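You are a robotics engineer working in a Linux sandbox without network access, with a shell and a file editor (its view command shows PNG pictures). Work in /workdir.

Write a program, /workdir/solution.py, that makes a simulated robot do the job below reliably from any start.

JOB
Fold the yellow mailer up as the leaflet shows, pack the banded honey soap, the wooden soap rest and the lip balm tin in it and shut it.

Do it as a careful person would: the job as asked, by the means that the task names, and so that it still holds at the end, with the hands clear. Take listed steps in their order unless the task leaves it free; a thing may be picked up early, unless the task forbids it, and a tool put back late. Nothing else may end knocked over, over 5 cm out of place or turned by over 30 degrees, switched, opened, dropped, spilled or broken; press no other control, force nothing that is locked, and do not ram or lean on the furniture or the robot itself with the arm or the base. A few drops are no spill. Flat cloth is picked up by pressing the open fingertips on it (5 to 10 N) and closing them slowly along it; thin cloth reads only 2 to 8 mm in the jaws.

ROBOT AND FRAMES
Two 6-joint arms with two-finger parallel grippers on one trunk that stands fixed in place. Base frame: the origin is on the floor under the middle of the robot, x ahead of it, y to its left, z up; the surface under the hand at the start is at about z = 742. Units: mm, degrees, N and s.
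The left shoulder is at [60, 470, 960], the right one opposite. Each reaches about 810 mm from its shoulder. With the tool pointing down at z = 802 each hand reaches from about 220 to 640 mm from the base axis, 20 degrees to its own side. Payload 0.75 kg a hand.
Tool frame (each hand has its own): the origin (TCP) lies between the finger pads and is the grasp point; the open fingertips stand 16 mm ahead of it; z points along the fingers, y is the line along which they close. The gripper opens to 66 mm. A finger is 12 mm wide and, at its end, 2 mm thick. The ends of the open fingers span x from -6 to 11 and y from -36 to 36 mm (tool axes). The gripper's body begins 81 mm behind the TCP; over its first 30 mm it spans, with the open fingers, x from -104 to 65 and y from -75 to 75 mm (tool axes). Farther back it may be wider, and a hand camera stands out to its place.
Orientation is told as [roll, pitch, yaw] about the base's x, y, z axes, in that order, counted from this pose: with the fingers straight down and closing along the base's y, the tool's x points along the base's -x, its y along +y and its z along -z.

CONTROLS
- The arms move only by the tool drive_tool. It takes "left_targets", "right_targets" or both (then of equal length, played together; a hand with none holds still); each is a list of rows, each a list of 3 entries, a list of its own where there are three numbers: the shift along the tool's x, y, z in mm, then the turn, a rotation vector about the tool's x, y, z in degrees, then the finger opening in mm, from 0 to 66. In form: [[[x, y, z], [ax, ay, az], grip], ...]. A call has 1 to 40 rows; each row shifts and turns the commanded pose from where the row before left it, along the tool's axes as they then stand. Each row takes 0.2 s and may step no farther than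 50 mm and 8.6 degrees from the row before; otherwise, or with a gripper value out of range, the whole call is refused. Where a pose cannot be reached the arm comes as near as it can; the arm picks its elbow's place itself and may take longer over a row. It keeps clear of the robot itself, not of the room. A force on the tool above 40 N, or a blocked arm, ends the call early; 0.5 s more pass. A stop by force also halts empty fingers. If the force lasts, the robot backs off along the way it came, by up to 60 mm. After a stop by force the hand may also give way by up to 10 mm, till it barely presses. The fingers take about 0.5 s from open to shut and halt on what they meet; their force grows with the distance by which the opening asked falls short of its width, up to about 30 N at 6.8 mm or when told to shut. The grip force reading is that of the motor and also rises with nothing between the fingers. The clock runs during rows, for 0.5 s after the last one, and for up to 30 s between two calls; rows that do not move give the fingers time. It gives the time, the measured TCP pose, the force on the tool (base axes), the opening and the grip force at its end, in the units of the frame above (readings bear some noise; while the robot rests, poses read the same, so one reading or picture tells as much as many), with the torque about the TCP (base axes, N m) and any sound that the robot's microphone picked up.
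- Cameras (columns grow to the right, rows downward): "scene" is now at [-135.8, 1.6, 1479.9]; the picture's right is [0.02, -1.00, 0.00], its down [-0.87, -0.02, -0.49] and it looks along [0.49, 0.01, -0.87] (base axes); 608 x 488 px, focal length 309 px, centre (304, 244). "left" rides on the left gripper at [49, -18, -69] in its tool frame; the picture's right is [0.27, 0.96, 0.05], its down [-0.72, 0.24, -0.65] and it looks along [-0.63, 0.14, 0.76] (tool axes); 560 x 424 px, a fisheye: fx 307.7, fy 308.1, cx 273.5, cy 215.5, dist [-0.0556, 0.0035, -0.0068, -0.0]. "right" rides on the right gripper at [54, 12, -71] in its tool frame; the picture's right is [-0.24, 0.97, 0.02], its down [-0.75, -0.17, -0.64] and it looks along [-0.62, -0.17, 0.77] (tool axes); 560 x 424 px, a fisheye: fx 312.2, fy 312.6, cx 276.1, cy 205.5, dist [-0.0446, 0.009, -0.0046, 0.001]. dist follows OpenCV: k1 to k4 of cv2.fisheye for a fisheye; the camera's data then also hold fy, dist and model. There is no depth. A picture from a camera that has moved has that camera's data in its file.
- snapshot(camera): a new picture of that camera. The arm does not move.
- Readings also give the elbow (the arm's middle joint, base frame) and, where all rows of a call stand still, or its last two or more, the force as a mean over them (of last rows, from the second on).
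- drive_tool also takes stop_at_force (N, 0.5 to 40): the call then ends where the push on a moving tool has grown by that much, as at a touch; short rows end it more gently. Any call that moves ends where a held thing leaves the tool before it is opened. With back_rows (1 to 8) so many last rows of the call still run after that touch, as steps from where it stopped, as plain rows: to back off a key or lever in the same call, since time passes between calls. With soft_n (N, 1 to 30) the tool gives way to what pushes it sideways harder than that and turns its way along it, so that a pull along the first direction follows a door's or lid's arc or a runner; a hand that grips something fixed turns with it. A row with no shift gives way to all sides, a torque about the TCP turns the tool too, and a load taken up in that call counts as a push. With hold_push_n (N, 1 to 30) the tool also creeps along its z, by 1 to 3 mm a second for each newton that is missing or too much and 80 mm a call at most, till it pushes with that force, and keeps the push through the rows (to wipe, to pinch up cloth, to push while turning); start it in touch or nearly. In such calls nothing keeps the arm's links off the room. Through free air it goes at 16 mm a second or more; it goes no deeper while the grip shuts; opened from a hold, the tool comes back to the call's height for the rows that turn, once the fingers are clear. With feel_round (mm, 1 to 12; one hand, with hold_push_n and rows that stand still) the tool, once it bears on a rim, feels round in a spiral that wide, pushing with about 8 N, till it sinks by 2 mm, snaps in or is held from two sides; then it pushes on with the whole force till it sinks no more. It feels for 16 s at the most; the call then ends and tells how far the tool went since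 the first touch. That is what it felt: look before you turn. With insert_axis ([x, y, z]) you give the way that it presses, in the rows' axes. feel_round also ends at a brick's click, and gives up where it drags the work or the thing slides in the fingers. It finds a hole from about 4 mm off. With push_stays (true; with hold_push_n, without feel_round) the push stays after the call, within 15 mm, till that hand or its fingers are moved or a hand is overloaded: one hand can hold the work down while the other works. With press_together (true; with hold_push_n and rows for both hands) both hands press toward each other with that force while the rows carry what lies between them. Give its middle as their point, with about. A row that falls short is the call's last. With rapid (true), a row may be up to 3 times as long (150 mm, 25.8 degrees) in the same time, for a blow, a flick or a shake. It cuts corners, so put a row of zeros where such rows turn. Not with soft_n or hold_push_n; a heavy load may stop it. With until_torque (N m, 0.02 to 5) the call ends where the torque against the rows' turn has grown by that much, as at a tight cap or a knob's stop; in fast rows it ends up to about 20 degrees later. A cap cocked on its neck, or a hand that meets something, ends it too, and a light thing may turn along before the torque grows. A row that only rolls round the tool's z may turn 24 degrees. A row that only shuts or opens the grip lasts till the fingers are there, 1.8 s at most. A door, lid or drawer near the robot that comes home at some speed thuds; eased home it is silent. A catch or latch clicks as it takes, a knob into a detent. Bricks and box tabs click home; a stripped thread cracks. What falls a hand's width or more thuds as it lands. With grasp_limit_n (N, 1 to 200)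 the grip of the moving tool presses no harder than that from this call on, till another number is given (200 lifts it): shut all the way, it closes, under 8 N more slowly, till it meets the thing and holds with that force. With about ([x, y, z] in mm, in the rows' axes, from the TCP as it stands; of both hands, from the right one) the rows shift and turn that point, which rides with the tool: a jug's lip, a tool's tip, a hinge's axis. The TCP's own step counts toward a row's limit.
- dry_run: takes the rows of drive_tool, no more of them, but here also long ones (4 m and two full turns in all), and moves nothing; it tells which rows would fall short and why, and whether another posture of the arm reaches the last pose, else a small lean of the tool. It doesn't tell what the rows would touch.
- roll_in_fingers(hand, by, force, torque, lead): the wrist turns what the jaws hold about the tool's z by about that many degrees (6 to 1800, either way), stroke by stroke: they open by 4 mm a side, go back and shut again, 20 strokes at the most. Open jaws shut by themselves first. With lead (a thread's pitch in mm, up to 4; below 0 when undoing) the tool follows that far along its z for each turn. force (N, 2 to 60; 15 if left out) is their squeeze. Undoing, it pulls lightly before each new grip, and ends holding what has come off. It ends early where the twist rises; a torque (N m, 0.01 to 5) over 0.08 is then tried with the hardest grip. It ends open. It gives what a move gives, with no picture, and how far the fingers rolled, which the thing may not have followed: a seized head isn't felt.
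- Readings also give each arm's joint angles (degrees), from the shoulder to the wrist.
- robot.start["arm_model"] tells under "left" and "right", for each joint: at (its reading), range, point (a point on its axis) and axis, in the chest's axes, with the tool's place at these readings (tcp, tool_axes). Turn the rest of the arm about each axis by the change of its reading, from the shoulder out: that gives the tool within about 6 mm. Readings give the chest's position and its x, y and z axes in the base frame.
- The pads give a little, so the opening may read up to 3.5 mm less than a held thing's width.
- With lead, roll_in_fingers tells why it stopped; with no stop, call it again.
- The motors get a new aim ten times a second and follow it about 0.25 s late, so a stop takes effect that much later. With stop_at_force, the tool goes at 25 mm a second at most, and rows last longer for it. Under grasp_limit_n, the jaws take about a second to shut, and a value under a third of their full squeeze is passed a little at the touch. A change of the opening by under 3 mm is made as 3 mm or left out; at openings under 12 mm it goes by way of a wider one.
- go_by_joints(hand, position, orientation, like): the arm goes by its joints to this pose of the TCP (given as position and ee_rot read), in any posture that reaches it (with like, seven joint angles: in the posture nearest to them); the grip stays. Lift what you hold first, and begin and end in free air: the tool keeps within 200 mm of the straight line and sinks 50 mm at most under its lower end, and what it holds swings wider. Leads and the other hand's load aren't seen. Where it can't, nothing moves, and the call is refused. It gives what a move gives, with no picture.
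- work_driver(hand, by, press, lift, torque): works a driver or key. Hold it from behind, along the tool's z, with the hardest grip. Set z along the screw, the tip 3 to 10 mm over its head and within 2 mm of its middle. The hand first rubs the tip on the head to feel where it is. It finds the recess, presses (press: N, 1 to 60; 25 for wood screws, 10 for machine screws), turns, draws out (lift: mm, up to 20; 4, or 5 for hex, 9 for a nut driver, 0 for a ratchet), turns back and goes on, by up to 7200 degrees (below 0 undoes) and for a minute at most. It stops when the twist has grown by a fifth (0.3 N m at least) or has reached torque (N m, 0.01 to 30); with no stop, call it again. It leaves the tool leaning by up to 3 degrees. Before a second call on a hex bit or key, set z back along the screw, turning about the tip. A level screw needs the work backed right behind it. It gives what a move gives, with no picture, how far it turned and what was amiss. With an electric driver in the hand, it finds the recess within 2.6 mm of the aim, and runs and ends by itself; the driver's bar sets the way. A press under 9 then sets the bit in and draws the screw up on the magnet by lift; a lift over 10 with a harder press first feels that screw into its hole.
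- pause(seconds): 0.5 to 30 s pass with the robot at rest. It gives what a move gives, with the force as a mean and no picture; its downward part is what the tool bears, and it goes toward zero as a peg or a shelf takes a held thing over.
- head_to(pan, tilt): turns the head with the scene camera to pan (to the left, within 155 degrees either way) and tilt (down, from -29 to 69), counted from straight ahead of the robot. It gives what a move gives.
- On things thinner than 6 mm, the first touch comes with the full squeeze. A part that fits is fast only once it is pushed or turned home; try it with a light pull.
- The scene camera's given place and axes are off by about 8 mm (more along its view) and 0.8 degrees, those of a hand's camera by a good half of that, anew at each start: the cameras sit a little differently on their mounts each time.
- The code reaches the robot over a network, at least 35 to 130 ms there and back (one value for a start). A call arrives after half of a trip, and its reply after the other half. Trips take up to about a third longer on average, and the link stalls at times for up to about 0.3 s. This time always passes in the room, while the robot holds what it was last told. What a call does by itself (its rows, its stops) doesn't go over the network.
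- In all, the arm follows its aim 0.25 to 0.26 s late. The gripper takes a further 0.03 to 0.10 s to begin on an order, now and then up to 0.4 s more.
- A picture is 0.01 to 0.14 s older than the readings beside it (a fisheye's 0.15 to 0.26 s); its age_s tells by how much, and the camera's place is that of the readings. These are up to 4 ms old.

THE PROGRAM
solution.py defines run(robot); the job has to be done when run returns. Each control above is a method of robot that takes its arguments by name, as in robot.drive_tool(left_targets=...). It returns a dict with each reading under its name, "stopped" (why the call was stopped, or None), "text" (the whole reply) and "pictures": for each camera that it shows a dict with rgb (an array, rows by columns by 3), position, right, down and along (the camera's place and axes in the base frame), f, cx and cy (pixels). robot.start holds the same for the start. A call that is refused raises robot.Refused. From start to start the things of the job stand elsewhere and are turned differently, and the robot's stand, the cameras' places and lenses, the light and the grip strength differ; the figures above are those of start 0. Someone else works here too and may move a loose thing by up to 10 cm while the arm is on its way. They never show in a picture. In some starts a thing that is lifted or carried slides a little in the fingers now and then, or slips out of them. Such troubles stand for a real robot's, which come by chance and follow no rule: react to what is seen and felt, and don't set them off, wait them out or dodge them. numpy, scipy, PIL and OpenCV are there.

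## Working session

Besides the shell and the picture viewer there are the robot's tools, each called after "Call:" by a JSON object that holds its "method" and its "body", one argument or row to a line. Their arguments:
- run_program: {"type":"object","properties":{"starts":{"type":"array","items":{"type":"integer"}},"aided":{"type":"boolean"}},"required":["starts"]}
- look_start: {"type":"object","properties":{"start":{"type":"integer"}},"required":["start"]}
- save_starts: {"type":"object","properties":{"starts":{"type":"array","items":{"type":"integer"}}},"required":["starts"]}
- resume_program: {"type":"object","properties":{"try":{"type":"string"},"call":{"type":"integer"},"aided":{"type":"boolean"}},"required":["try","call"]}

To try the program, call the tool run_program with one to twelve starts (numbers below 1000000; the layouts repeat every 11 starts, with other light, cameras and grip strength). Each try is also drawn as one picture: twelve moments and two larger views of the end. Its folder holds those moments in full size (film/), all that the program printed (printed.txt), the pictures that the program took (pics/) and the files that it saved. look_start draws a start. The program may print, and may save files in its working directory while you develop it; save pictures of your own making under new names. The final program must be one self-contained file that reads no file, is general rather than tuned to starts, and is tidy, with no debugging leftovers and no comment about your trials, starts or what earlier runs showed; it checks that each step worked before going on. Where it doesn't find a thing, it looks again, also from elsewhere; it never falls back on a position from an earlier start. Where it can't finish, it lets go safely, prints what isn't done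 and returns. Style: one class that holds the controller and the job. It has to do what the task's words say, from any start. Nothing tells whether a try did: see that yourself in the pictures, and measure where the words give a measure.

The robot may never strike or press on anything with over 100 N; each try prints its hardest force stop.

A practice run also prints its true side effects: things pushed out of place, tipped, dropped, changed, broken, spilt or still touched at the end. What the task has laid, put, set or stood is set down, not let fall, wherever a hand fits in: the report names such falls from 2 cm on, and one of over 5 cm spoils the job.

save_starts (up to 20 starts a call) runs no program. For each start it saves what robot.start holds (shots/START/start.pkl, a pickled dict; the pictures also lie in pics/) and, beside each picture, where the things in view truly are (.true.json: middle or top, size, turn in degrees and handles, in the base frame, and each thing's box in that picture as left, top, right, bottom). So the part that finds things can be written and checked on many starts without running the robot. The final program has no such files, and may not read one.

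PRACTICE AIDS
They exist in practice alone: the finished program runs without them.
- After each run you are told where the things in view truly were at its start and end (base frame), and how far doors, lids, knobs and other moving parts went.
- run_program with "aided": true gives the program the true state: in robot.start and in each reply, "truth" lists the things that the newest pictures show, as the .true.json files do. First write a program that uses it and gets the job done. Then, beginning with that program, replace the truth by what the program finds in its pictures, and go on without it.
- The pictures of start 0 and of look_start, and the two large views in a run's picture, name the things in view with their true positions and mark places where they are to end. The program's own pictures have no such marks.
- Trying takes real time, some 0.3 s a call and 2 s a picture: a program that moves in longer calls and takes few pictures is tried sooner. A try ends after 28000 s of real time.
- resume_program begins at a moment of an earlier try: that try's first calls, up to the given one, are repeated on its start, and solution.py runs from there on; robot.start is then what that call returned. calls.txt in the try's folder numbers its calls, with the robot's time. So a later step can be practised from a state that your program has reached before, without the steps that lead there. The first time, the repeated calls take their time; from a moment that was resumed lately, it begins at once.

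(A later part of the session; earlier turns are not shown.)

```bash
cd /workdir && cat src/i_pack.py src/k_job.py
```

```text
    # ------------------------------------------------------------------ packing

    def holding(self, hand):
        return self.reading[hand + "_grip_width"] > 30 and self.reading[hand + "_finger_force"] > 8 and self.grip[hand] == 0

    def grasp_axes(self, hand, thing):
        """Tool axes with the jaws across the thing's width and the gripper's body clear of the mailer."""
        spin = (thing["yaw"] * SIDE[hand] + 195) % 180 - 195
        card = self.outline(self.frames(self.state()))[0]
        point = np.r_[thing["place"], self.origin[2]]
        body = np.array([(-110, 0, -130), (-70, 0, -130), (0, 65, -105), (0, -65, -105), (50, 0, -100), (0, 45, -50), (0, -45, -50)])

        def room(axes):
            if abs(self.joints_for(hand, point, axes)[5]) > 168:
                return -1
            return min(np.linalg.norm(card[:, None] - (point + body @ axes.T), axis=2).min(), 50)
        spins = (-150, -180, -110, -30, 20) if thing["name"] == TIN else (spin, spin + 180)
        return max((self.attitude(hand, 0, 0, spin) @ turn(1, 10) for spin in spins), key=room)

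    def lower(self, hand, place, axes, *heights):
        """Brings the lower fingertip to these heights over the table, one after the other. Tells whether the hand met nothing."""
        for height in heights:
            tip = np.r_[place, self.origin[2] + height + max(33 * abs(axes[2, 1]) - 3, 0)]
            self.move(hand, dict(tip=tip, axes=axes, grip=66), step=np.interp(height, (20, 100), (5, 20)), free=height > 20)
            if self.miss(hand)[2] > 7:
                return False
        return True

    def hover(self, hand, thing, lean):
        """Brings the open jaws just over a thing, the hand leaning this far toward the mailer.

        Gives the thing as it was last seen, or None where the hand met something."""
        for _ in range(5):
            away = unit(np.r_[thing["place"] - self.home, 0])
            axes = from_rotvec(lean * np.cross(away, UP)) @ self.grasp_axes(hand, thing)
            if np.linalg.norm(to_rotvec(self.aimed(hand)[1].T @ axes)) > 20:
                high = [np.r_[place, self.origin[2] + 245] for place in (self.aimed(hand)[0][:2], thing["place"])]
                self.move(hand, dict(tip=high[0]), dict(tip=high[1], axes=axes, grip=66), free=True)
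            heights = (125, 100) if self.aimed(hand)[0][2] > self.origin[2] + 150 else (100,)
            if not self.lower(hand, thing["place"], axes, *heights):
                return None
            self.dwell(0.5)
            before, thing = thing, self.pinpoint(hand, thing)
            if thing["score"] < 0.4:
                raise Hindered(f"the {thing['name']} is no longer where it was seen")
            if np.linalg.norm(thing["place"] - before["place"]) < 6 and abs(sin(thing["yaw"] - before["yaw"])) < 0.1:
                break
        axes = turn(2, (thing["yaw"] - before["yaw"] + 90) % 180 - 90) @ axes
        return thing if self.lower(hand, thing["place"], axes, 33) else None

    def pick(self, hand, thing):
        """Takes a thing from the table and lifts it a little, leaning away from what stands beside it. Gives the thing as last seen."""
        for lean in (0, 12):
            seen = self.hover(hand, thing, lean)
            if seen:
                thing = seen
                self.settle(hand, 1.2)
                if self.lower(hand, thing["place"], self.aimed(hand)[1], 14, 5):
                    self.move(hand, dict(grip=0, wait=4))
                    break
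            self.move(hand, dict(tip=self.tip(hand)[0] + 30 * UP), step=10)
        if self.grip[hand] or abs(self.reading[hand + "_grip_width"] + 1 - THINGS[thing["name"]][1]) > 7:
            self.move(hand, dict(grip=66, wait=3), dict(tip=self.aimed(hand)[0] + 60 * UP), step=15)
            raise Hindered(f"the fingers missed the {thing['name']}")
        self.move(hand, dict(tip=self.aimed(hand)[0] + 10 * UP), step=5)
        return thing

    def carry(self, hand, *stations, step=20.0, free=False):
        self.move(hand, *stations, step=step, free=free)
        if not self.holding(hand):
            raise Hindered("a thing slipped out of the fingers")

    def set_down(self, hand, level=0.0):
        """Lowers what the hand holds till it rests at this level over the table, and opens the jaws a little."""
        self.move(hand, dict(tip=np.r_[self.aimed(hand)[0][:2], self.origin[2] + level + 5], push=-3 * UP, wait=2), step=3)
        self.move(hand, dict(push=0 * UP), dict(grip=min(self.reading[hand + "_grip_width"] + 7, 66), wait=3))

    def elbow_room(self, x, y):
        """How far these places on the table are from where the blank and the fingers will go."""
        c = self.cut(self.size)
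        span = c["b"] + 2 * c["h"]
        u, v = x - self.home[0], np.abs(y - self.home[1])
        room = [np.hypot(np.maximum(np.maximum(front - u, u - back), 0), np.maximum(v - side, 0))
                for front, back, side in ((-60, 25, span + 50), (-130, 105, span + 12), (105, 290, c["b"] + c["h"]))]
        state = self.state()
        way = np.r_[self.home - state[:2], -state[2], np.zeros(len(CREASES))]
        swept = np.vstack([self.outline(self.frames(state + share * way))[0][:, :2] for share in np.linspace(0.2, 1, 9)])
        return np.min(room + [cKDTree(swept).query(np.stack([x, y], -1))[0]], 0)

    def make_room(self):
        """Sets the things to be packed aside where they lie in the way of the folding."""
        for name in (TIN, REST, SOAP):
            self.step(f"setting the {name} aside", partial(self.set_aside, name), partial(self.out_of_way, name), check_first=True)

    def out_of_way(self, name):
        thing = self.find(name)
        return bool(thing) and self.elbow_room(*thing["place"]) > 0.55 * thing["size"][0]

    def set_aside(self, name):
        """Moves a thing to the nearest free place that is out of the way, its length pointing ahead."""
        thing = self.find(name)
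        if not thing:
            raise Unfinished(f"the {name} was not found")
        view, radius = self.look("scene"), 0.55 * thing["size"][0]
        x, y = np.mgrid[180:720:4.0, -640:680:4.0]
        far = np.hypot(x - thing["place"][0], y - thing["place"][1])
        pixels = self.project(view, np.stack([x, y, np.full_like(x, self.origin[2])], -1))
        bare = (self.sample(view["mat"] | view["card"], pixels) > 0.5) | (far < radius + 25)
        free = 4 * cv2.distanceTransform(cv2.medianBlur(bare.astype(np.uint8), 5), cv2.DIST_L2, 3)
        cost = (far + 30 * np.maximum(radius + 14 - self.elbow_room(x, y), 0) + 4 * np.maximum(radius + 45 - free, 0)
                + 30 * np.maximum(np.abs(x - 425) - 125, 0))
        best = np.unravel_index(cost.argmin(), cost.shape)
        hand = HANDS[int(thing["place"][1] < self.origin[1])]
        self.pick(hand, thing)
        axes = self.grasp_axes(hand, dict(thing, place=(x[best], y[best]), yaw=0))
        self.carry(hand, dict(tip=np.array([x[best], y[best], self.origin[2] + 15]), axes=axes), step=8)
        self.set_down(hand)
        self.move(hand, dict(tip=self.aimed(hand)[0] + 60 * UP, grip=66), step=8)

    def put_in(self, hand, thing):
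        """Lets a thing down along the back wall: soap and rest each in its half of the mailer, the tin on the rest."""
        c, name = self.cut(self.size), thing["name"]
        u, v, level = min(c["a"] - thing["size"][0] / 2 - 1, 3), min(c["b"] - thing["size"][1] / 2 - 32, 40), CARD
        if name == TIN:
            u, v, level = 3, np.clip(SIDE[hand] * self.packed[REST], -v - 3, v + 3), CARD + THINGS[REST][2]
        elif name == REST and SIDE[hand] * self.packed[SOAP] > 0:
            v = -v

        def over(u, v, z, **more):
            return self.at(hand, (u, v, z), (14, 0, -180), **more)
        tip, axes = self.aimed(hand)
        path = [dict(tip=tip + 25 * UP, step=10)]
        if axes[0, 0] < 0.85 and abs(tip[1]) < 325:
            path.append(dict(tip=np.array([min(tip[0], 510), 325 * SIDE[hand], tip[2] + 25])))
        self.carry(hand, *path, over(-55, 270, 40), over(-30, c["b"] + 75, 40), free=True)
        self.carry(hand, over(-25, c["b"] + 50, c["h"] + 30), over(u - 14, v, c["h"] + 30), free=True)
        for shift in (0, 6, -6, 12):
            self.carry(hand, over(u + shift, v, c["h"] + 22), over(u + shift, v, c["h"] - 8), step=8)
            if self.miss(hand)[2] < 6:
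                break
        self.carry(hand, over(u + shift, v, level + 20), step=8)
        self.set_down(hand, level)
        self.move(hand, over(u - 8, v, level + 40, step=5), over(-25, v, c["h"] + 25, step=12), over(-50, v + 90, c["h"] + 45))

    def pack(self, name):
        thing = self.find(name)
        if not thing:
            raise Unfinished(f"the {name} was not found")
        hand = HANDS[int(thing["place"][1] < self.origin[1])]
        self.put_in(hand, self.pick(hand, thing))

    def interior(self):
        """Places along the mailer's inside, and the colours there against the card's red, each a mean over a thing's width."""
        view, c = self.locate(*HANDS), self.cut(self.size)
        u, v = np.mgrid[-24:30:2.0, 10 - c["b"]:c["b"] - 10:2.0]
        pixels = self.project(view, self.in_room(np.stack([u, v, np.full_like(u, 22)], -1)))
        colours = [np.convolve(self.sample(layer, pixels).mean(0), np.ones(23) / 23, "valid") for layer in cv2.split(view["colour"])]
        return v[0, 11:-11], np.array(colours) / np.median(view["colour"][view["card"], 0])

    def lies_inside(self, name, before):
        """Whether the thing has come into the mailer: the rest darkens it, the others whiten it. Notes how far to the left it lies."""
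        places, now = self.interior()
        change = 1 - now[0] / before[0] if name == REST else now[2] - before[2]
        if change.max() < 0.22:
            return False
        self.packed[name] = places[change > 0.85 * change.max()].mean()
        return True

    # ------------------------------------------------------------------ the job

    def step(self, what, act, done, check_first=False):
        """Does a step, again if need be, till it is seen to be done."""
        if check_first and self.persist(what, done):
            return
        for _ in range(TRIES):
            try:
                act()
                self.aside(*HANDS)
            except Hindered as trouble:
                self.recover(what, trouble)
            if self.persist(what, done):
                return
            print(f"Not right yet after {what}.")
        raise Unfinished(what + " did not work")

    def persist(self, what, act):
        """Gives what act gives, beginning again where it is hindered."""
        for _ in range(TRIES):
            try:
                return act()
            except Hindered as trouble:
                self.recover(what, trouble)
        raise Unfinished(what + " did not work")

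    def recover(self, what, trouble):
        print(f"While {what}: {trouble}.")
        self.let_go_safely()

    def let_go_safely(self):
        for hand in filter(self.holding, HANDS):
            with suppress(Hindered):
                self.move(hand, dict(tip=np.r_[self.tip(hand)[0][:2], self.origin[2] + 3]), step=4, stop_at_force=12)
            self.move(hand, dict(grip=66, wait=3))
        self.back_off()
        self.aside(*HANDS)

    def fold(self, act, crease, least, expected):
        """Folds a crease till it rests at the least angle or more. expected tells how the creases it moves should come to rest."""
        def done():
            self.folds.update(expected)
            self.locate(*HANDS, worked=tuple(expected))
            if self.folds[crease] >= next(enough, least - 6) and self.agreed > 0.5:
                return True
            if not self.packed:
                self.make_room()
                self.aside(*HANDS)
            return False
        enough = iter((least, least - 2, least - 4))
        self.step("folding the " + crease, act, done)

    def feel_table(self):
        self.overview()
        self.touch_blank()
        self.let_go(*HANDS)

    def draw_into_place(self):
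        def done():
            self.aside(*HANDS)
            self.locate(*HANDS)
            return max(*np.abs(self.origin[:2] - self.home), 2.8 * abs(self.yaw)) < next(near_enough, 14)
        near_enough = iter((8, 7, 8, 11))
        self.step("drawing the blank into place", self.drag_blank, done, check_first=True)

    def lay_out(self):
        """Measures the blank and draws it to where both arms can work on it."""
        self.persist("feeling for the table", self.feel_table)
        self.persist("measuring the blank", self.survey)
        self.home = np.array([272 + self.size[1] / 2 + self.size[2], 0.0])
        self.make_room()
        self.draw_into_place()
        self.persist("measuring the blank", self.survey)
        self.draw_into_place()
        self.home[0] = 380

    def back_wall(self):
        self.fold(self.raise_back, "back wall", 40, {"back wall": 58, "front wall": 58})
        self.loose = {"front wall", "back wall"}

    def front_wall(self):
        ears = [hand + " front ear" for hand in HANDS]
        self.fold(self.raise_front, "front wall", 83.5, {"front wall": 85, **dict.fromkeys(ears, -30)})
        self.folds.update(dict.fromkeys(ears, min(self.folds[ear] for ear in ears)))

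    def back_ear(self, hand):
        def act():
            self.hold(OTHER[hand], self.size[1] / 2 - 27, 42, (0, 12, 90), 14, via=(-25, 0, 100))
            self.locate(hand)
            self.fold_back_ear(hand)
            self.let_go(OTHER[hand])
        self.fold(act, hand + " back ear", 75, {hand + " back ear": 92})
        self.folds[hand + " back ear"] = 92

    def front_ear(self, hand):
        def act():
            self.hold_front_wall(OTHER[hand], 75)
            self.locate(hand)
            self.fold_front_ear(hand)
            self.unhand(OTHER[hand])
        self.fold(act, hand + " front ear", 75, {hand + " front ear": 92})
        self.folds[hand + " front ear"] = 92

    def outer_wall(self, hand):
        self.fold(partial(self.raise_side, hand), hand + " outer wall", 30, {hand + " outer wall": 45, "front wall": 88})
        self.loose |= {hand + " outer wall", hand + " wall top"}

    def inner_wall(self, hand):
        holder, creases = OTHER[hand], [hand + part for part in SIDE_CREASES]

        def act():
            if holder + " outer wall" not in self.loose:
                self.hold_front_wall(holder, 88)
            else:
                if not 85 <= self.folds["front wall"] <= 91:
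                    self.hold_front_wall(holder, 90 if self.folds["front wall"] < 85 else 86)
                    self.unhand(holder)
                    self.aside(holder)
                    self.locate(*HANDS, worked=["front wall"])
                self.draw_back_wall(holder)
                self.folds["back wall"] = 90
            self.locate(hand)
            self.roll_side(hand)
            self.lock_side(hand)
            self.unhand(*HANDS)
            self.aside(*HANDS)
            if stands():
                self.press_wall_top(hand)

        def stands():
            self.loose -= set(creases)
            self.folds.update(dict.fromkeys(creases, 90))
            self.locate(*HANDS, worked=creases[:1])
            return self.folds[creases[0]] > 82

        def done():
            if stands() and self.clicks >= clicks + 2:
                self.folds[creases[0]] = 90
                return True
            self.loose |= set(creases[:2])
            self.folds.update(dict.fromkeys(creases[1:], 0))
            self.locate(*HANDS, worked=creases[1:])
            return False
        clicks = self.clicks
        self.step(f"locking the {hand} side wall", act, done)

    def contents(self, name):
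        self.loose = {"lid"}
        self.folds.update({"front wall": 90, "back wall": 90})
        before = self.persist("looking into the mailer", self.interior)[1]
        self.step("packing the " + name, partial(self.pack, name), partial(self.lies_inside, name, before))

    def wing(self, hand):
        def act():
            self.hold_lid(OTHER[hand])
            self.locate(hand)
            self.fold_wing(hand)
            self.unhand(OTHER[hand])
        self.fold(act, hand + " lid wing", 90, {hand + " lid wing": 98})

    def tuck_flap(self):
        def act():
            self.hold_side("right")
            self.locate("left")
            self.bend_tuck("left")
            self.let_go("right", rise=30, out=50)
        self.fold(act, "tuck flap", 30, {"tuck flap": 52})

    def lid(self):
        def act():
            if self.folds["lid"] < 70:
                self.hold_side("right")
                self.locate("left")
                self.tuck_in("left")
            else:
                above = self.on_lid("left", 70, 0)
                self.move("left", dict(above, tip=above["tip"] + 50 * UP), free=True)
            self.press_lid("left")

        def done():
            self.move_both({hand: [self.lookout(hand, 45), dict(wait=10)] for hand in HANDS}, step=20, free=True)
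            self.folds.update({"lid": 90, "tuck flap": 90})
            self.locate(*HANDS, worked=["lid"])
            self.aside(*HANDS)
            if self.folds["lid"] > 86 and self.agreed > 0.6:
                return True
            self.locate(*HANDS, worked=["tuck flap", "lid", "tuck flap"])
            return False
        self.step("shutting the lid", act, done)

    def stages(self):
        """The job in the leaflet's order."""
        yield "lay the blank out", self.lay_out
        yield "raise the back wall", self.back_wall
        yield "raise the front wall", self.front_wall
        for hand in HANDS[::-1]:
            yield f"fold in the {hand} back ear", partial(self.back_ear, hand)
            yield f"fold in the {hand} front ear", partial(self.front_ear, hand)
        for hand in HANDS[::-1]:
            yield f"raise the {hand} side", partial(self.outer_wall, hand)
        for hand in HANDS:
            yield f"lock the {hand} side", partial(self.inner_wall, hand)
        for name in THINGS:
            yield f"pack the {name}", partial(self.contents, name)
        for hand in HANDS:
            yield f"fold the {hand} wing", partial(self.wing, hand)
        yield "fold the tuck flap", self.tuck_flap
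        yield "shut the lid", self.lid

    def run(self):
        stages = list(self.stages())
        try:
            while stages:
                stages[0][1]()
                del stages[0]
        except (Unfinished, self.robot.Refused) as trouble:
            with suppress(Unfinished, self.robot.Refused):
                self.let_go_safely()
            print(f"Stopped: {trouble}. Not done: {', '.join(what for what, _ in stages)}.")


def run(robot):
    MailerJob(robot).run()
```

View /workdir/view/m.png

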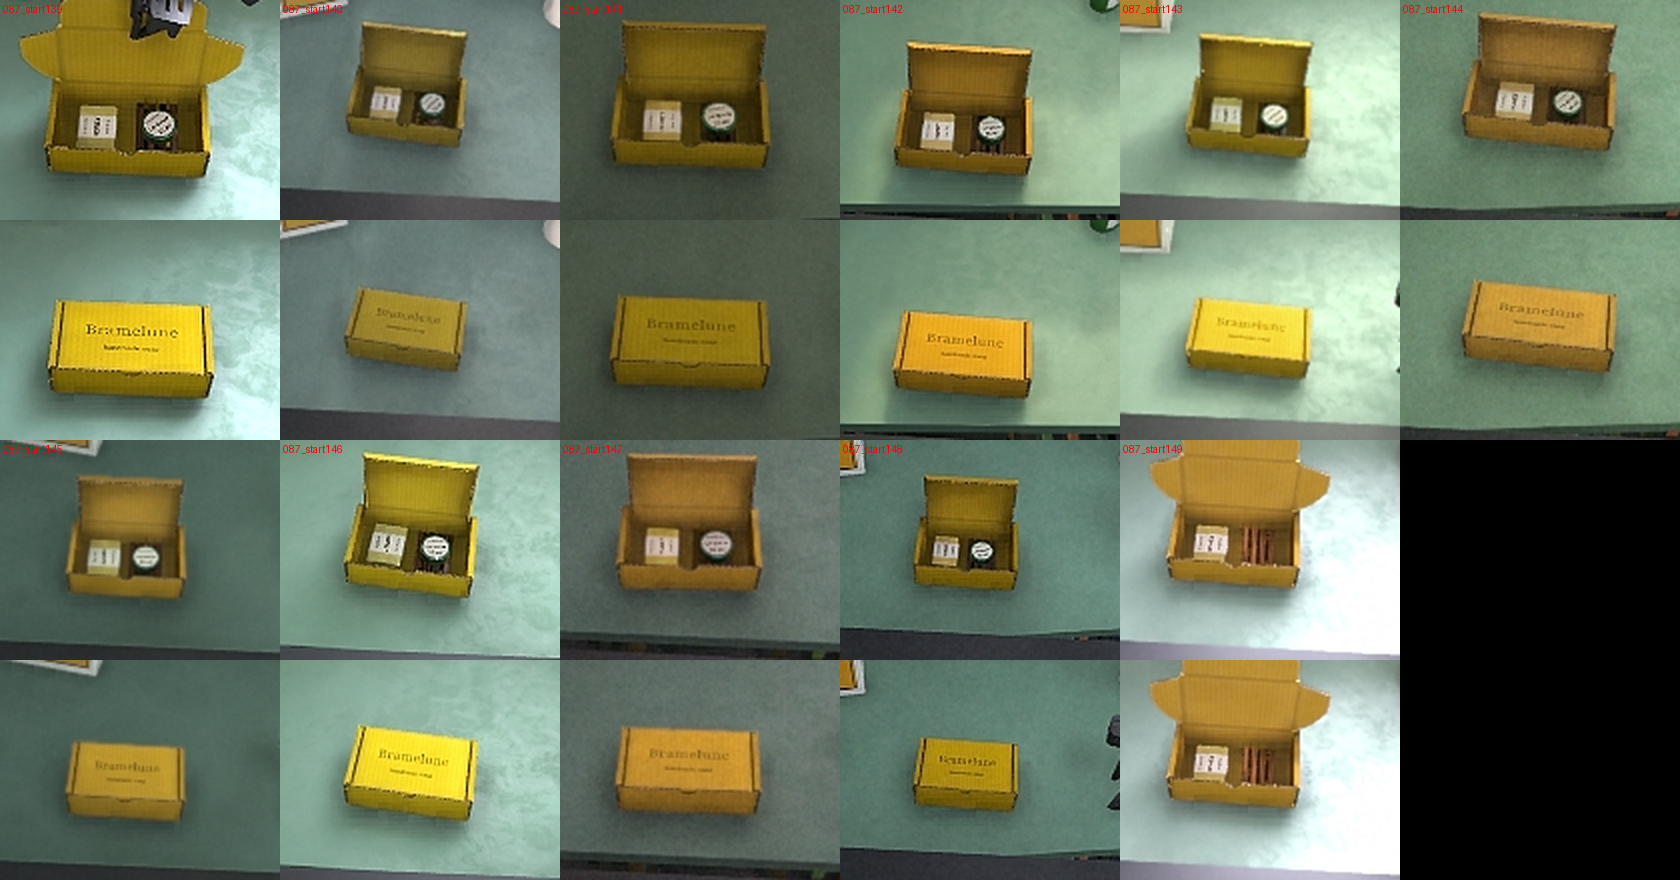

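```bash
cd /workdir && cat src/a_head.py src/d_see.py src/e_locate.py
```

```text
"""Folds a roll-end mailer from its flat blank, packs three things in it and shuts it."""
import re
from contextlib import suppress
from functools import partial
from itertools import product
from operator import itemgetter

import cv2
import numpy as np
from scipy.ndimage import map_coordinates
from scipy.optimize import least_squares
from scipy.spatial import cKDTree

HANDS = ("left", "right")
SIDE = {"left": 1.0, "right": -1.0}
OTHER = {"left": "right", "right": "left"}
TOOL_DOWN = np.diag([-1.0, 1.0, -1.0])
UP = np.array([0.0, 0.0, 1.0])

# The arm, in mm: shoulder, upper arm, forearm, wrist to TCP, and the fingertips in the tool frame.
SHOULDER = np.array([60.0, 470.0, 960.0])
UPPER_ARM = np.array([59.55, 0.0, 300.0])
FOREARM = 300.0
HAND = 199.7
TIP = np.array([2.5, 0.0, 16.0])
JOINT_LOW = np.array([-175.0, -104.0, 2.0, -175.0, -105.0, -175.0])
JOINT_HIGH = np.array([175.0, 71.0, 178.0, 175.0, 126.0, 175.0])

JOINT_SLACK = np.array([0.08, 0.78, 0.42, 0.3, 0.3, 0.25])  # degrees that friction holds each joint back
JOINT_SPRING = np.array([1.1, 4.0, 3.7, 1.3, 1.8, 0.2])  # N m per degree

# The usual length, width and height of the things to pack, and the mat's colour.
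SOAP, REST, TIN = "banded honey soap", "wooden soap rest", "lip balm tin"
THINGS = {SOAP: (74.0, 52.0, 21.5), REST: (84.0, 55.0, 17.0), TIN: (47.5, 47.5, 18.0)}
MAT = np.array([85.0, 112.0, 100.0])

TRIES = 4  # of each step
GAZES = ((3, 55), (25, 55), (-20, 55), (3, 40))  # the head's pan and tilt

CARD = 3.0
SIDE_CREASES = (" outer wall", " wall top", " inner wall")
CREASES = ("front wall", "back wall", "lid", "tuck flap") + tuple(
    f"{side} {part}" for side in HANDS
    for part in ("front ear", "back ear", "outer wall", "wall top", "inner wall", "lid wing"))


def cos(degrees):
    return np.cos(np.radians(degrees))


def sin(degrees):
    return np.sin(np.radians(degrees))


def turn(axis, degrees):
    """Rotation matrix about the x (0), y (1) or z (2) axis."""
    c, s = cos(degrees), sin(degrees)
    i, j = (axis + 1) % 3, (axis + 2) % 3
    m = np.eye(3)
    m[i, i], m[i, j], m[j, i], m[j, j] = c, -s, s, c
    return m


def from_rotvec(degrees):
    return cv2.Rodrigues(np.radians(np.asarray(degrees, float)))[0]


def to_rotvec(matrix):
    axis = np.array([matrix[2, 1] - matrix[1, 2], matrix[0, 2] - matrix[2, 0], matrix[1, 0] - matrix[0, 1]]) / 2
    sine, cosine = np.linalg.norm(axis), (np.trace(matrix) - 1) / 2
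    if cosine < -0.99:
        return np.degrees(cv2.Rodrigues(np.ascontiguousarray(matrix))[0].ravel())
    return np.degrees(axis * (np.arctan2(sine, cosine) / sine if sine > 1e-12 else 1.0))


def unit(v):
    v = np.asarray(v, float)
    return v / (np.linalg.norm(v, axis=-1, keepdims=True) + 1e-12)


def damped(errors, scale):
    """Errors for a fit, with those well over the scale counting for little."""
    return np.sign(errors) * scale * np.sqrt(np.log1p((errors / scale) ** 2))


class Unfinished(Exception):
    """A step of the job could not be done."""


class Hindered(Unfinished):
    """A move was cut short; the step may be tried again."""


class MailerJob:
    """The controller of the two arms and the job that they do."""

    def __init__(self, robot):
        self.robot = robot
        self.reading = robot.start
        self.zero = {h: np.zeros(6) for h in HANDS}
        self.mount = {c: np.zeros(6) for c in HANDS + ("scene",)}
        self.command = {h: self.read_joints(h) for h in HANDS}
        self.aim = {h: self.read_joints(h) for h in HANDS}
        self.sag = {h: np.array([0.0, -0.6, 0.2, 0.0, 0.0, 0.0]) for h in HANDS}
        self.drag = {h: np.zeros(6) for h in HANDS}
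        self.push = {h: np.zeros(3) for h in HANDS}
        self.grip = {h: 66.0 for h in HANDS}
        self.origin = np.array([350.0, 0.0, 742.0])
        self.yaw = 0.0
        self.home = np.array([380.0, 0.0])
        self.size = np.array([200.0, 108.0, 57.0])
        self.folds = dict.fromkeys(CREASES, 0.0)
        self.touches = []
        self.clicks = 0
        self.loose = set()
        self.agreed = 0.0
        self.model = self.make_model()
        self.gaze = GAZES[0]
        self.packed = {}


    # ------------------------------------------------------------------ cameras

    def look(self, camera):
        """A new picture, with the arms' angles and with how yellow each pixel is."""
        return self.prepare(camera, self.robot.snapshot(camera=camera)["pictures"][camera])

    def prepare(self, camera, picture):
        view = dict(picture, camera=camera, joints={h: self.read_joints(h) for h in HANDS})
        left, _, right = np.linalg.svd(np.stack([view["right"], view["down"], view["along"]], 1))
        place, axes = np.array(view["position"], float), left @ right
        if camera != "scene":
            position, tool = self.read_pose(camera)
            place, axes = tool.T @ (place - position), tool.T @ axes
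        view["seat"] = place, axes
        view["colour"] = colour = self.balanced(view)
        red, green, blue = cv2.split(cv2.GaussianBlur(colour, (0, 0), 1.0))
        view["yellow"] = colour[..., 0] - colour[..., 2]
        view["card"] = (red - blue > np.minimum(0.22 * (red + blue + 20), 42)) & (green - blue > 0.4 * (red - blue))
        view["mat"] = (green > 1.12 * red) & (green > 0.45 * MAT[1]) & ~view["card"]
        view["clear"] = view["mat"] | ((green > 0.8 * MAT[1]) & ~view["card"])
        view["shade"] = np.log(np.maximum(cv2.GaussianBlur(colour[..., 0] + view["yellow"], (0, 0), 0.6), 0) + 20)
        return view

    def balanced(self, view):
        """The picture with the camera's brightness and colour cast taken out, going by the mat where it has least glare."""
        x, y = np.meshgrid(np.arange(220, 620, 8.0), np.arange(-420, 560, 8.0))
        pixels = self.project(view, np.stack([x, y, np.full_like(x, self.origin[2])], -1))
        table = cv2.remap(cv2.blur(view["rgb"], (5, 5)), pixels.astype(np.float32), None, cv2.INTER_LINEAR).reshape(-1, 3).astype(float)
        table = table[(table[:, 2] > 0.62 * table[:, :2].max(1)) & (table[:, 1] > 25)]
        if len(table) < 50:
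            return view["rgb"].astype(np.float32)
        greenness = (table[:, 1] - table[:, 0]) / (table[:, 1] + 30)
        mat = np.median(table[greenness >= np.median(greenness)], 0)
        return (view["rgb"] * (MAT / np.maximum(mat, 1))).astype(np.float32)

    def camera_pose(self, view):
        camera = view["camera"]
        place = view["seat"][0] + self.mount[camera][:3]
        axes = from_rotvec(self.mount[camera][3:]) @ view["seat"][1]
        if camera == "scene":
            return place, axes
        position, tool = self.forward(camera, view["joints"][camera] + self.zero[camera])
        return position + tool @ place, tool @ axes

    def project(self, view, points, pose=None):
        place, axes = pose or self.camera_pose(view)
        p = (points - place) @ axes
        if "dist" in view:
            radius = np.hypot(p[..., 0], p[..., 1]) + 1e-9
            angle = np.minimum(np.arctan2(radius, p[..., 2]), 1.4)
            scale = angle * np.polyval(np.r_[view["dist"][::-1], 1], angle ** 2) / radius
        else:
            scale = 1 / np.maximum(p[..., 2], 1)
        return np.stack([view["cx"] + view["f"] * scale * p[..., 0],
                         view["cy"] + view.get("fy", view["f"]) * scale * p[..., 1]], -1)

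    @staticmethod
    def sample(image, pixels, outside=0.0):
        return map_coordinates(np.asarray(image, np.float32), [pixels[..., 1], pixels[..., 0]], order=1, cval=outside)

    # ------------------------------------------------------------------ the flat blank

    def rim(self, size):
        """Points along the straight stretches of the flat blank's outline, and their outward normals."""
        c = self.cut(size)
        a, b, h = c["a"], c["b"], c["h"]
        wall, ear, wing = a + h, b - 3 + c["ear"], c["lid_b"] + c["wing"]
        lid, inner = wall + c["lid"], b + h + c["top"] + c["inner"]
        tuck = lid + c["tuck"]
        stretches = [
            (-wall, 14, -wall, b - 8, 12), (1.7 - wall, b - 3, 3.3 - wall, ear - 29, 3),
            (4.3 - wall, ear - 26, 17 - wall, ear - 2, 3), (20 - wall, ear, -a - 9, ear, 5),
            (2.6 - a, b + h + 4, 5.2 - a, inner - 3, 8), (-0.3 * a, inner, 0.3 * a, inner, 6),
            (a - 5.2, inner - 3, a - 2.6, b + h + 4, 8), (a + 9, ear, wall - 20, ear, 5),
            (wall - 17, ear - 2, wall - 4.3, ear - 26, 3), (wall + 0.92 * a, wing, lid - 27, wing, 5),
            (lid - 23, wing - 2, lid - 6.4, b - 10, 7), (lid + 3, c["tuck_b"], tuck - 24, c["tuck_b"], 4),
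            (tuck, c["tuck_b"] - 24, tuck, 0, 10)]
        points, normals = [], []
        for u0, v0, u1, v1, count in stretches:
            share = (np.arange(count)[:, None] + 0.5) / count
            points.append([u0, v0, CARD] + share * [u1 - u0, v1 - v0, 0])
            normals.append(np.tile(unit([v0 - v1, u1 - u0, 0]), (count, 1)))
        points, normals = np.vstack(points), np.vstack(normals)
        return np.vstack([points, points * [1, -1, 1]]), np.vstack([normals, normals * [1, -1, 1]])

    def match_rim(self, view, reach, pose=None):
        """Seeks the step from card to mat across each point of the outline, up to reach pixels away."""
        points, normals = self.rim(self.size)
        pixels = self.project(view, self.in_room(points), pose)
        along = unit(self.project(view, self.in_room(points + np.cross(normals, UP)), pose) - pixels)
        out = np.stack([-along[:, 1], along[:, 0]], 1)
        out *= np.sign(((self.project(view, self.in_room(points + normals), pose) - pixels) * out).sum(1))[:, None]
        return (*self.seek_step(view, pixels, out, reach, "mat"), out)

    def seek_step(self, view, pixels, out, reach, beyond):
        """Seeks where the card ends along each line through these pixels. Gives which were found, and where."""
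        offsets = np.arange(-reach - 6, reach + 6.01, 0.5)
        line = pixels[:, None] + offsets[None, :, None] * out[:, None]
        yellow = self.sample(view["yellow"], line)
        drop = (yellow[:, 10:-14] - yellow[:, 14:-10]) * (
            (self.sample(view[beyond], line)[:, 24:] > 0.5) & (self.sample(view["card"], line)[:, 5:-19] > 0.5))
        best, index = drop.argmax(1), np.arange(len(pixels))
        found = (drop[index, best] > 15) & (best > 0) & (best < drop.shape[1] - 1)
        flank = yellow[index[:, None], best[:, None] + np.arange(6, 19)]
        shift = (((flank - flank[:, -1:]) / np.maximum(flank[:, :1] - flank[:, -1:], 1)).sum(1) - 6.5) / 2
        return found, pixels + out * (offsets[best + 12] + np.clip(shift, -2, 2))[:, None]

    def rim_errors(self, view, match, points, pose=None):
        found, pixels, out = match
        return ((self.project(view, points[found], pose) - pixels[found]) * out[found]).sum(1)

    def find_blank(self, view):
        """Finds the flat blank in the scene picture. Gives the share of its outline that was seen."""
        x, y = np.meshgrid(np.arange(-100, 1000, 4.0), np.arange(-700, 700, 4.0), indexing="ij")
        pixels = self.project(view, np.stack([x, y, np.full_like(x, self.origin[2])], -1))
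        card = self.sample(view["card"], pixels) - self.sample(view["mat"], pixels)
        points, normals = self.rim(self.size)
        best = -np.inf
        for yaw in range(-180, 180, 4):
            pattern = np.zeros((161, 161), np.float32)
            for depth in (-30, -20, -10, 10, 20):
                cells = np.round((points + depth * normals) @ turn(2, yaw).T / 4).astype(int) + 80
                np.add.at(pattern, (cells[:, 0], cells[:, 1]), -np.sign(depth))
            _, score, _, (column, row) = cv2.minMaxLoc(cv2.matchTemplate(card, pattern, cv2.TM_CCORR))
            if score > best:
                best, self.yaw = score, float(yaw)
                self.origin = np.array([x[row + 80, 0], y[0, column + 80], self.origin[2]])
        usual = self.size.copy()
        for reach in (10, 6, 4, 2):
            match = self.match_rim(view, reach)

            def errors(p):
                self.origin, self.yaw, self.size = np.r_[p[:2], self.origin[2]], p[2], p[3:]
                return np.r_[self.rim_errors(view, match, self.in_room(self.rim(self.size)[0])), (p[3:] - usual) / 20]
            errors(least_squares(errors, np.r_[self.origin[:2], self.yaw, self.size], loss="soft_l1", f_scale=reach / 6).x)
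        return match[0].mean()

    def align_camera(self, view):
        """The pose of a hand's camera from the blank's outline alone, or None."""
        place, axes = self.camera_pose(view)
        points, normals = self.rim(self.size)
        inside = self.in_room(np.vstack([points - 4 * normals, points - 12 * normals]))
        outside = self.in_room(np.vstack([points + 4 * normals, points + 12 * normals]))
        card, mat = (np.pad(view[k], 100) for k in ("card", "mat"))
        shifts = np.stack(np.meshgrid(np.arange(-60, 61, 4), np.arange(-60, 61, 4)), -1).reshape(-1, 1, 2)
        guesses = []
        for roll in range(-8, 9, 2):
            pose = place, axes @ turn(2, roll)
            hits = True
            for image, where in ((card, inside), (mat, outside)):
                cells = np.clip(np.round(self.project(view, where, pose)).astype(int) + shifts + 100, 0,
                                np.array(card.shape[::-1]) - 1)
                hits = hits & image[cells[..., 1], cells[..., 0]]
            score = hits.sum(1)
            dx, dy = np.degrees(shifts[score.argmax(), 0] / view["f"])
            guesses.append((score.max(), to_rotvec(turn(2, roll) @ from_rotvec([dy, -dx, 0]))))
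        results, rim = [], self.in_room(points)

        def posed(p):
            return place + p[:3], axes @ from_rotvec(p[3:])
        for _, swing in sorted(guesses, key=lambda g: -g[0])[:3]:
            p = np.r_[np.zeros(3), swing]
            for reach in (20, 12, 6, 3):
                match = self.match_rim(view, reach, posed(p))
                p = least_squares(lambda p: np.r_[self.rim_errors(view, match, rim, posed(p)), p[:3] / 20, p[3:] / 8],
                                  p, loss="cauchy", f_scale=reach / 5, max_nfev=12).x
            results.append(((np.abs(self.rim_errors(view, match, rim, posed(p))) < 1).sum(), posed(p)))
        agreed, pose = max(results, key=lambda r: r[0])
        return pose if agreed >= 35 else None

    def adjust(self, views, matches):
        """Fits the blank, the joints' zeros and the cameras' seats to all pictures of the outline."""
        cameras = HANDS + ("scene",)
        spread = np.r_[[1.0, 0.6, 0.6, 3, 3, 3] * 2, [5, 5, 5, 0.4, 0.4, 0.4] * 2, [8, 8, 10, 0.8, 0.8, 0.8]]

        def errors(p):
            self.origin, self.yaw, self.size = p[:3], p[3], p[4:7]
            self.zero = dict(zip(HANDS, p[7:19].reshape(2, 6)))
            self.mount = dict(zip(cameras, p[19:].reshape(3, 6)))
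            rim = self.in_room(self.rim(self.size)[0])
            seen = np.concatenate([self.rim_errors(v, m, rim) for v, m in zip(views, matches)])
            felt = [self.lowest(hand, q) - self.origin[2] - CARD for hand, q in self.touches]
            return np.r_[np.sign(seen) * np.sqrt(2 * np.sqrt(1 + seen ** 2) - 2), 6 * np.array(felt), 1.5 * p[7:] / spread]
        start = np.concatenate([self.origin, [self.yaw], self.size] + [self.zero[h] for h in HANDS]
                               + [self.mount[c] for c in cameras])
        return np.median(np.abs(errors(least_squares(errors, start, x_scale="jac", max_nfev=30).x)))

    def turn_head(self, gaze):
        self.robot.head_to(pan=gaze[0], tilt=gaze[1])
        self.dwell(0.5)

    def overview(self):
        """Finds the flat blank with the head's camera, the hands out of the way."""
        self.park()
        for self.gaze in GAZES:
            self.turn_head(self.gaze)
            scene = self.look("scene")
            if self.find_blank(scene) > 0.5:
                return scene
        raise Unfinished("the flat mailer was not found")

    def views_of_blank(self, hand):
        """Pictures of the blank from several postures of an arm, each with the outline that was found in it."""
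        stands = [((-20, 110, 200), (-10, -10, -90)), ((30, 190, 90), (0, 35, -90)), ((90, 70, 110), (5, 5, -170)),
                  ((-60, 90, 110), (25, 0, -40)), ((-50, 80, 130), (-15, 25, 0)), ((0, 20, 140), (0, 15, 75)),
                  ((-45, 265, 165), (5, 25, -75))]
        for offset, attitude in stands:
            tip, axes = self.origin + np.array(offset) * [1, SIDE[hand], 1], self.attitude(hand, *attitude)
            tip[0] = np.clip(tip[0], 300, 470)
            while self.stretch(hand, tip, axes) > 580:
                tip[1] += 5 * SIDE[hand]
            self.move(hand, dict(tip=tip, axes=axes, grip=66, wait=2), step=40, free=True)
            view = self.look(hand)
            pose = self.align_camera(view)
            if pose:
                yield view, self.match_rim(view, 2, pose)
        self.move(hand, self.parked(hand), step=40, free=True)

    def survey(self):
        """Measures the blank and, from pictures of it, how far each arm and camera is from its readings."""
        for _ in range(3):
            scene = self.overview()
            seen = [list(self.views_of_blank(hand)) for hand in HANDS]
            match = self.match_rim(scene, 2)
            unmoved = self.match_rim(self.look("scene"), 2)[0].sum() > 0.85 * match[0].sum()
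            if unmoved and min(map(len, seen)) >= 4:
                views, matches = zip((scene, match), *seen[0], *seen[1])
                self.adjust(views, matches)
                if self.adjust(views, [self.match_rim(v, 4) for v in views]) < 1:
                    self.model = self.make_model()
                    return
        raise Unfinished("the blank could not be measured")

    # ------------------------------------------------------------------ the mailer as it is folded

    def edges(self, view, frames):
        """The panels' edges in a picture: which face bounds each, its pixel and outward normal, whether it shows and stands free."""
        pose = self.camera_pose(view)
        points, along, out, normal = self.outline(frames)
        rays, far = unit(points - pose[0]), np.linalg.norm(points - pose[0], axis=1)
        across = unit(np.cross(along, rays))
        across *= np.sign((across * out).sum(1) + 1e-9)[:, None]
        face = np.sign((across * normal).sum(1))[:, None] * CARD / 2
        pixels = self.project(view, points + face * normal, pose)
        outward = unit(self.project(view, points + face * normal + across, pose) - pixels)
        shows = (self.first_hit(frames, pose[0], rays) > far - 4) & (self.model["length"] > 0)
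        free = shows & np.isinf(self.first_hit(frames, pose[0], unit(points + 4 * across - pose[0])))
        return face, pixels, outward, shows, free

    def silhouette(self, view, points):
        """The pixels that the panels cover when their outline has these points."""
        canvas = np.zeros(view["card"].shape, np.uint8)
        pixels = np.round(8 * self.project(view, points, view.get("pose"))).astype(np.int32)
        for corners in np.split(pixels, np.flatnonzero(np.diff(self.model["panel"])) + 1):
            cv2.fillPoly(canvas, [corners], 1, shift=3)
        return canvas

    def cover(self, views, state):
        """How much card, less background, the mailer would cover in the pictures, in square mm."""
        points, total = self.outline(self.frames(state))[0], 0.0
        for view in views:
            covered = self.silhouette(view, points).view(bool)
            total += view["scale"] ** 2 * (np.count_nonzero(covered & view["card"]) - np.count_nonzero(covered & view["clear"]))
        return total

    def on_lines(self, views, state):
        """How well the edges within the outline lie on the dull lines of the cut card and on changes of shade, in mm of edge."""
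        frames, total = self.frames(state), 0.0
        points = self.outline(frames)[0]
        for view in views:
            _, _, outward, shows, _ = self.edges(view, frames)
            pixels, step = self.project(view, points[shows], view["pose"]), outward[shows] * (1 + 2 / view["scale"])
            inner, middle, outer = (self.sample(view["shade"], pixels + k * step) for k in (-1, 0, 1))
            contrast = (inner + outer) / 2 - middle + 0.3 * np.abs(inner - outer)
            within = self.sample(view["card"], pixels - 1.5 * step) * self.sample(view["card"], pixels + 1.5 * step)
            total += self.model["length"][shows] @ (within * (np.tanh(np.maximum(contrast, 0) / 0.3) - 0.2))
        return total

    def scan(self, views, state, name, angles, weight):
        """The state with this crease at the best of these angles. weight tells how much the covered area counts."""
        mask = np.arange(len(state)) == 3 + CREASES.index(name)
        return max((np.where(mask, angle, state) for angle in angles),
                   key=lambda s: self.on_lines(views, s) + (weight and weight * self.cover(views, s)))

    def match_edges(self, view, state, reach):
        """Seeks the step from card to background across the edges that stand free, up to reach pixels away."""
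        face, pixels, outward, _, free = self.edges(view, self.frames(state))
        found, pixels = self.seek_step(view, pixels, outward, reach, "clear")
        return face, free.sum(), (found & free, pixels, outward)

    def fit(self, views, state, loose):
        """Fits the mailer's place and its loose creases to the free edges. Also gives the share of them that agree."""
        index, first = [0, 1, 2] + [3 + CREASES.index(name) for name in loose], state
        state = state.copy()

        def misses(p):
            state[index] = p
            points, _, _, normal = self.outline(self.frames(state))
            return np.concatenate([self.rim_errors(view, match, points + face * normal, view["pose"])
                                   for view, (face, _, match) in zip(views, matches)])
        for reach in (10, 6, 4):
            matches = [self.match_edges(view, state, round(reach / view["scale"]) + 1) for view in views]
            best = least_squares(lambda p: np.r_[damped(misses(p), reach / 5), (p - first[index]) / 10], state[index], max_nfev=8)
            left = misses(best.x)
        return state, np.count_nonzero(np.abs(left) < 2) / max(sum(free for _, free, _ in matches), 1)

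    def search(self, views, state, loose):
        """Climbs to the state that covers the card best."""
        moves = np.eye(len(state))[[0, 1, 2] + [3 + CREASES.index(name) for name in loose if name in ("back wall", "lid")]]
        moves[2] /= 3
        best = self.cover(views, state)
        for size in (24, 12, 6, 3):
            for _ in range(12):
                before = best
                for move in np.vstack([moves, -moves]) * size:
                    score = self.cover(views, state + move)
                    if score > best + 30:
                        best, state = score, state + move
                if best == before:
                    break
        return state

    def interpret(self, views, worked):
        """Takes the mailer's place and folds from pictures. The creases that were worked on may stand at any angle."""
        for view in views:
            view["pose"] = self.camera_pose(view)
            view["scale"] = np.linalg.norm(view["pose"][0] - self.origin) / view["f"]
        held = set() if len(views) > 2 else {"front wall"}
        loose = [name for name in CREASES if name in self.loose - held or name in worked]
        state = self.search(views, self.state(), loose)
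        state = self.fit(views, state, [name for name in loose if name in CREASES[:3]])[0]
        for name in worked:
            angles = np.arange(-60 if "ear" in name else 0, 92 if "wall" in name or name == "lid" else 112, 5)
            stands_out = name in ("lid", "tuck flap") or "outer" in name
            state = self.scan(views, state, name, angles, 2 if stands_out else 0.1)
        state, agreed = self.fit(views, state, loose)
        if "front wall" in worked and state[3] > 82:
            state = self.scan(views, state, "front wall", np.arange(81, 97), 0)
        self.adopt(state)
        return agreed

    def locate(self, *hands, worked=()):
        """Looks where the mailer is and how it is folded, with the head's camera and those of these hands."""
        before = self.state()
        for gaze in GAZES[1:] + (self.gaze,):
            views = [self.look(camera) for camera in ("scene",) + hands]
            self.agreed = self.interpret(views, worked)
            if self.agreed < 0.4:
                places = [np.r_[x, y, yaw, before[3:]]
                          for x in range(260, 561, 50) for y in range(-250, 251, 50) for yaw in range(-60, 61, 20)]
                self.adopt(max(places, key=partial(self.cover, views)))
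                self.interpret(views, ())
            moved = np.linalg.norm(self.origin[:2] - before[:2]) > 15
            if self.agreed < 0.6 or moved:
                self.agreed = self.interpret(views, worked)
            if self.agreed > 0.3:
                if moved and len(hands) < 2:
                    raise Hindered("the mailer is not where the hand was to hold it")
                return views[0]
            self.adopt(before)
            self.turn_head(gaze)
        raise Hindered("the mailer was lost from sight")
```

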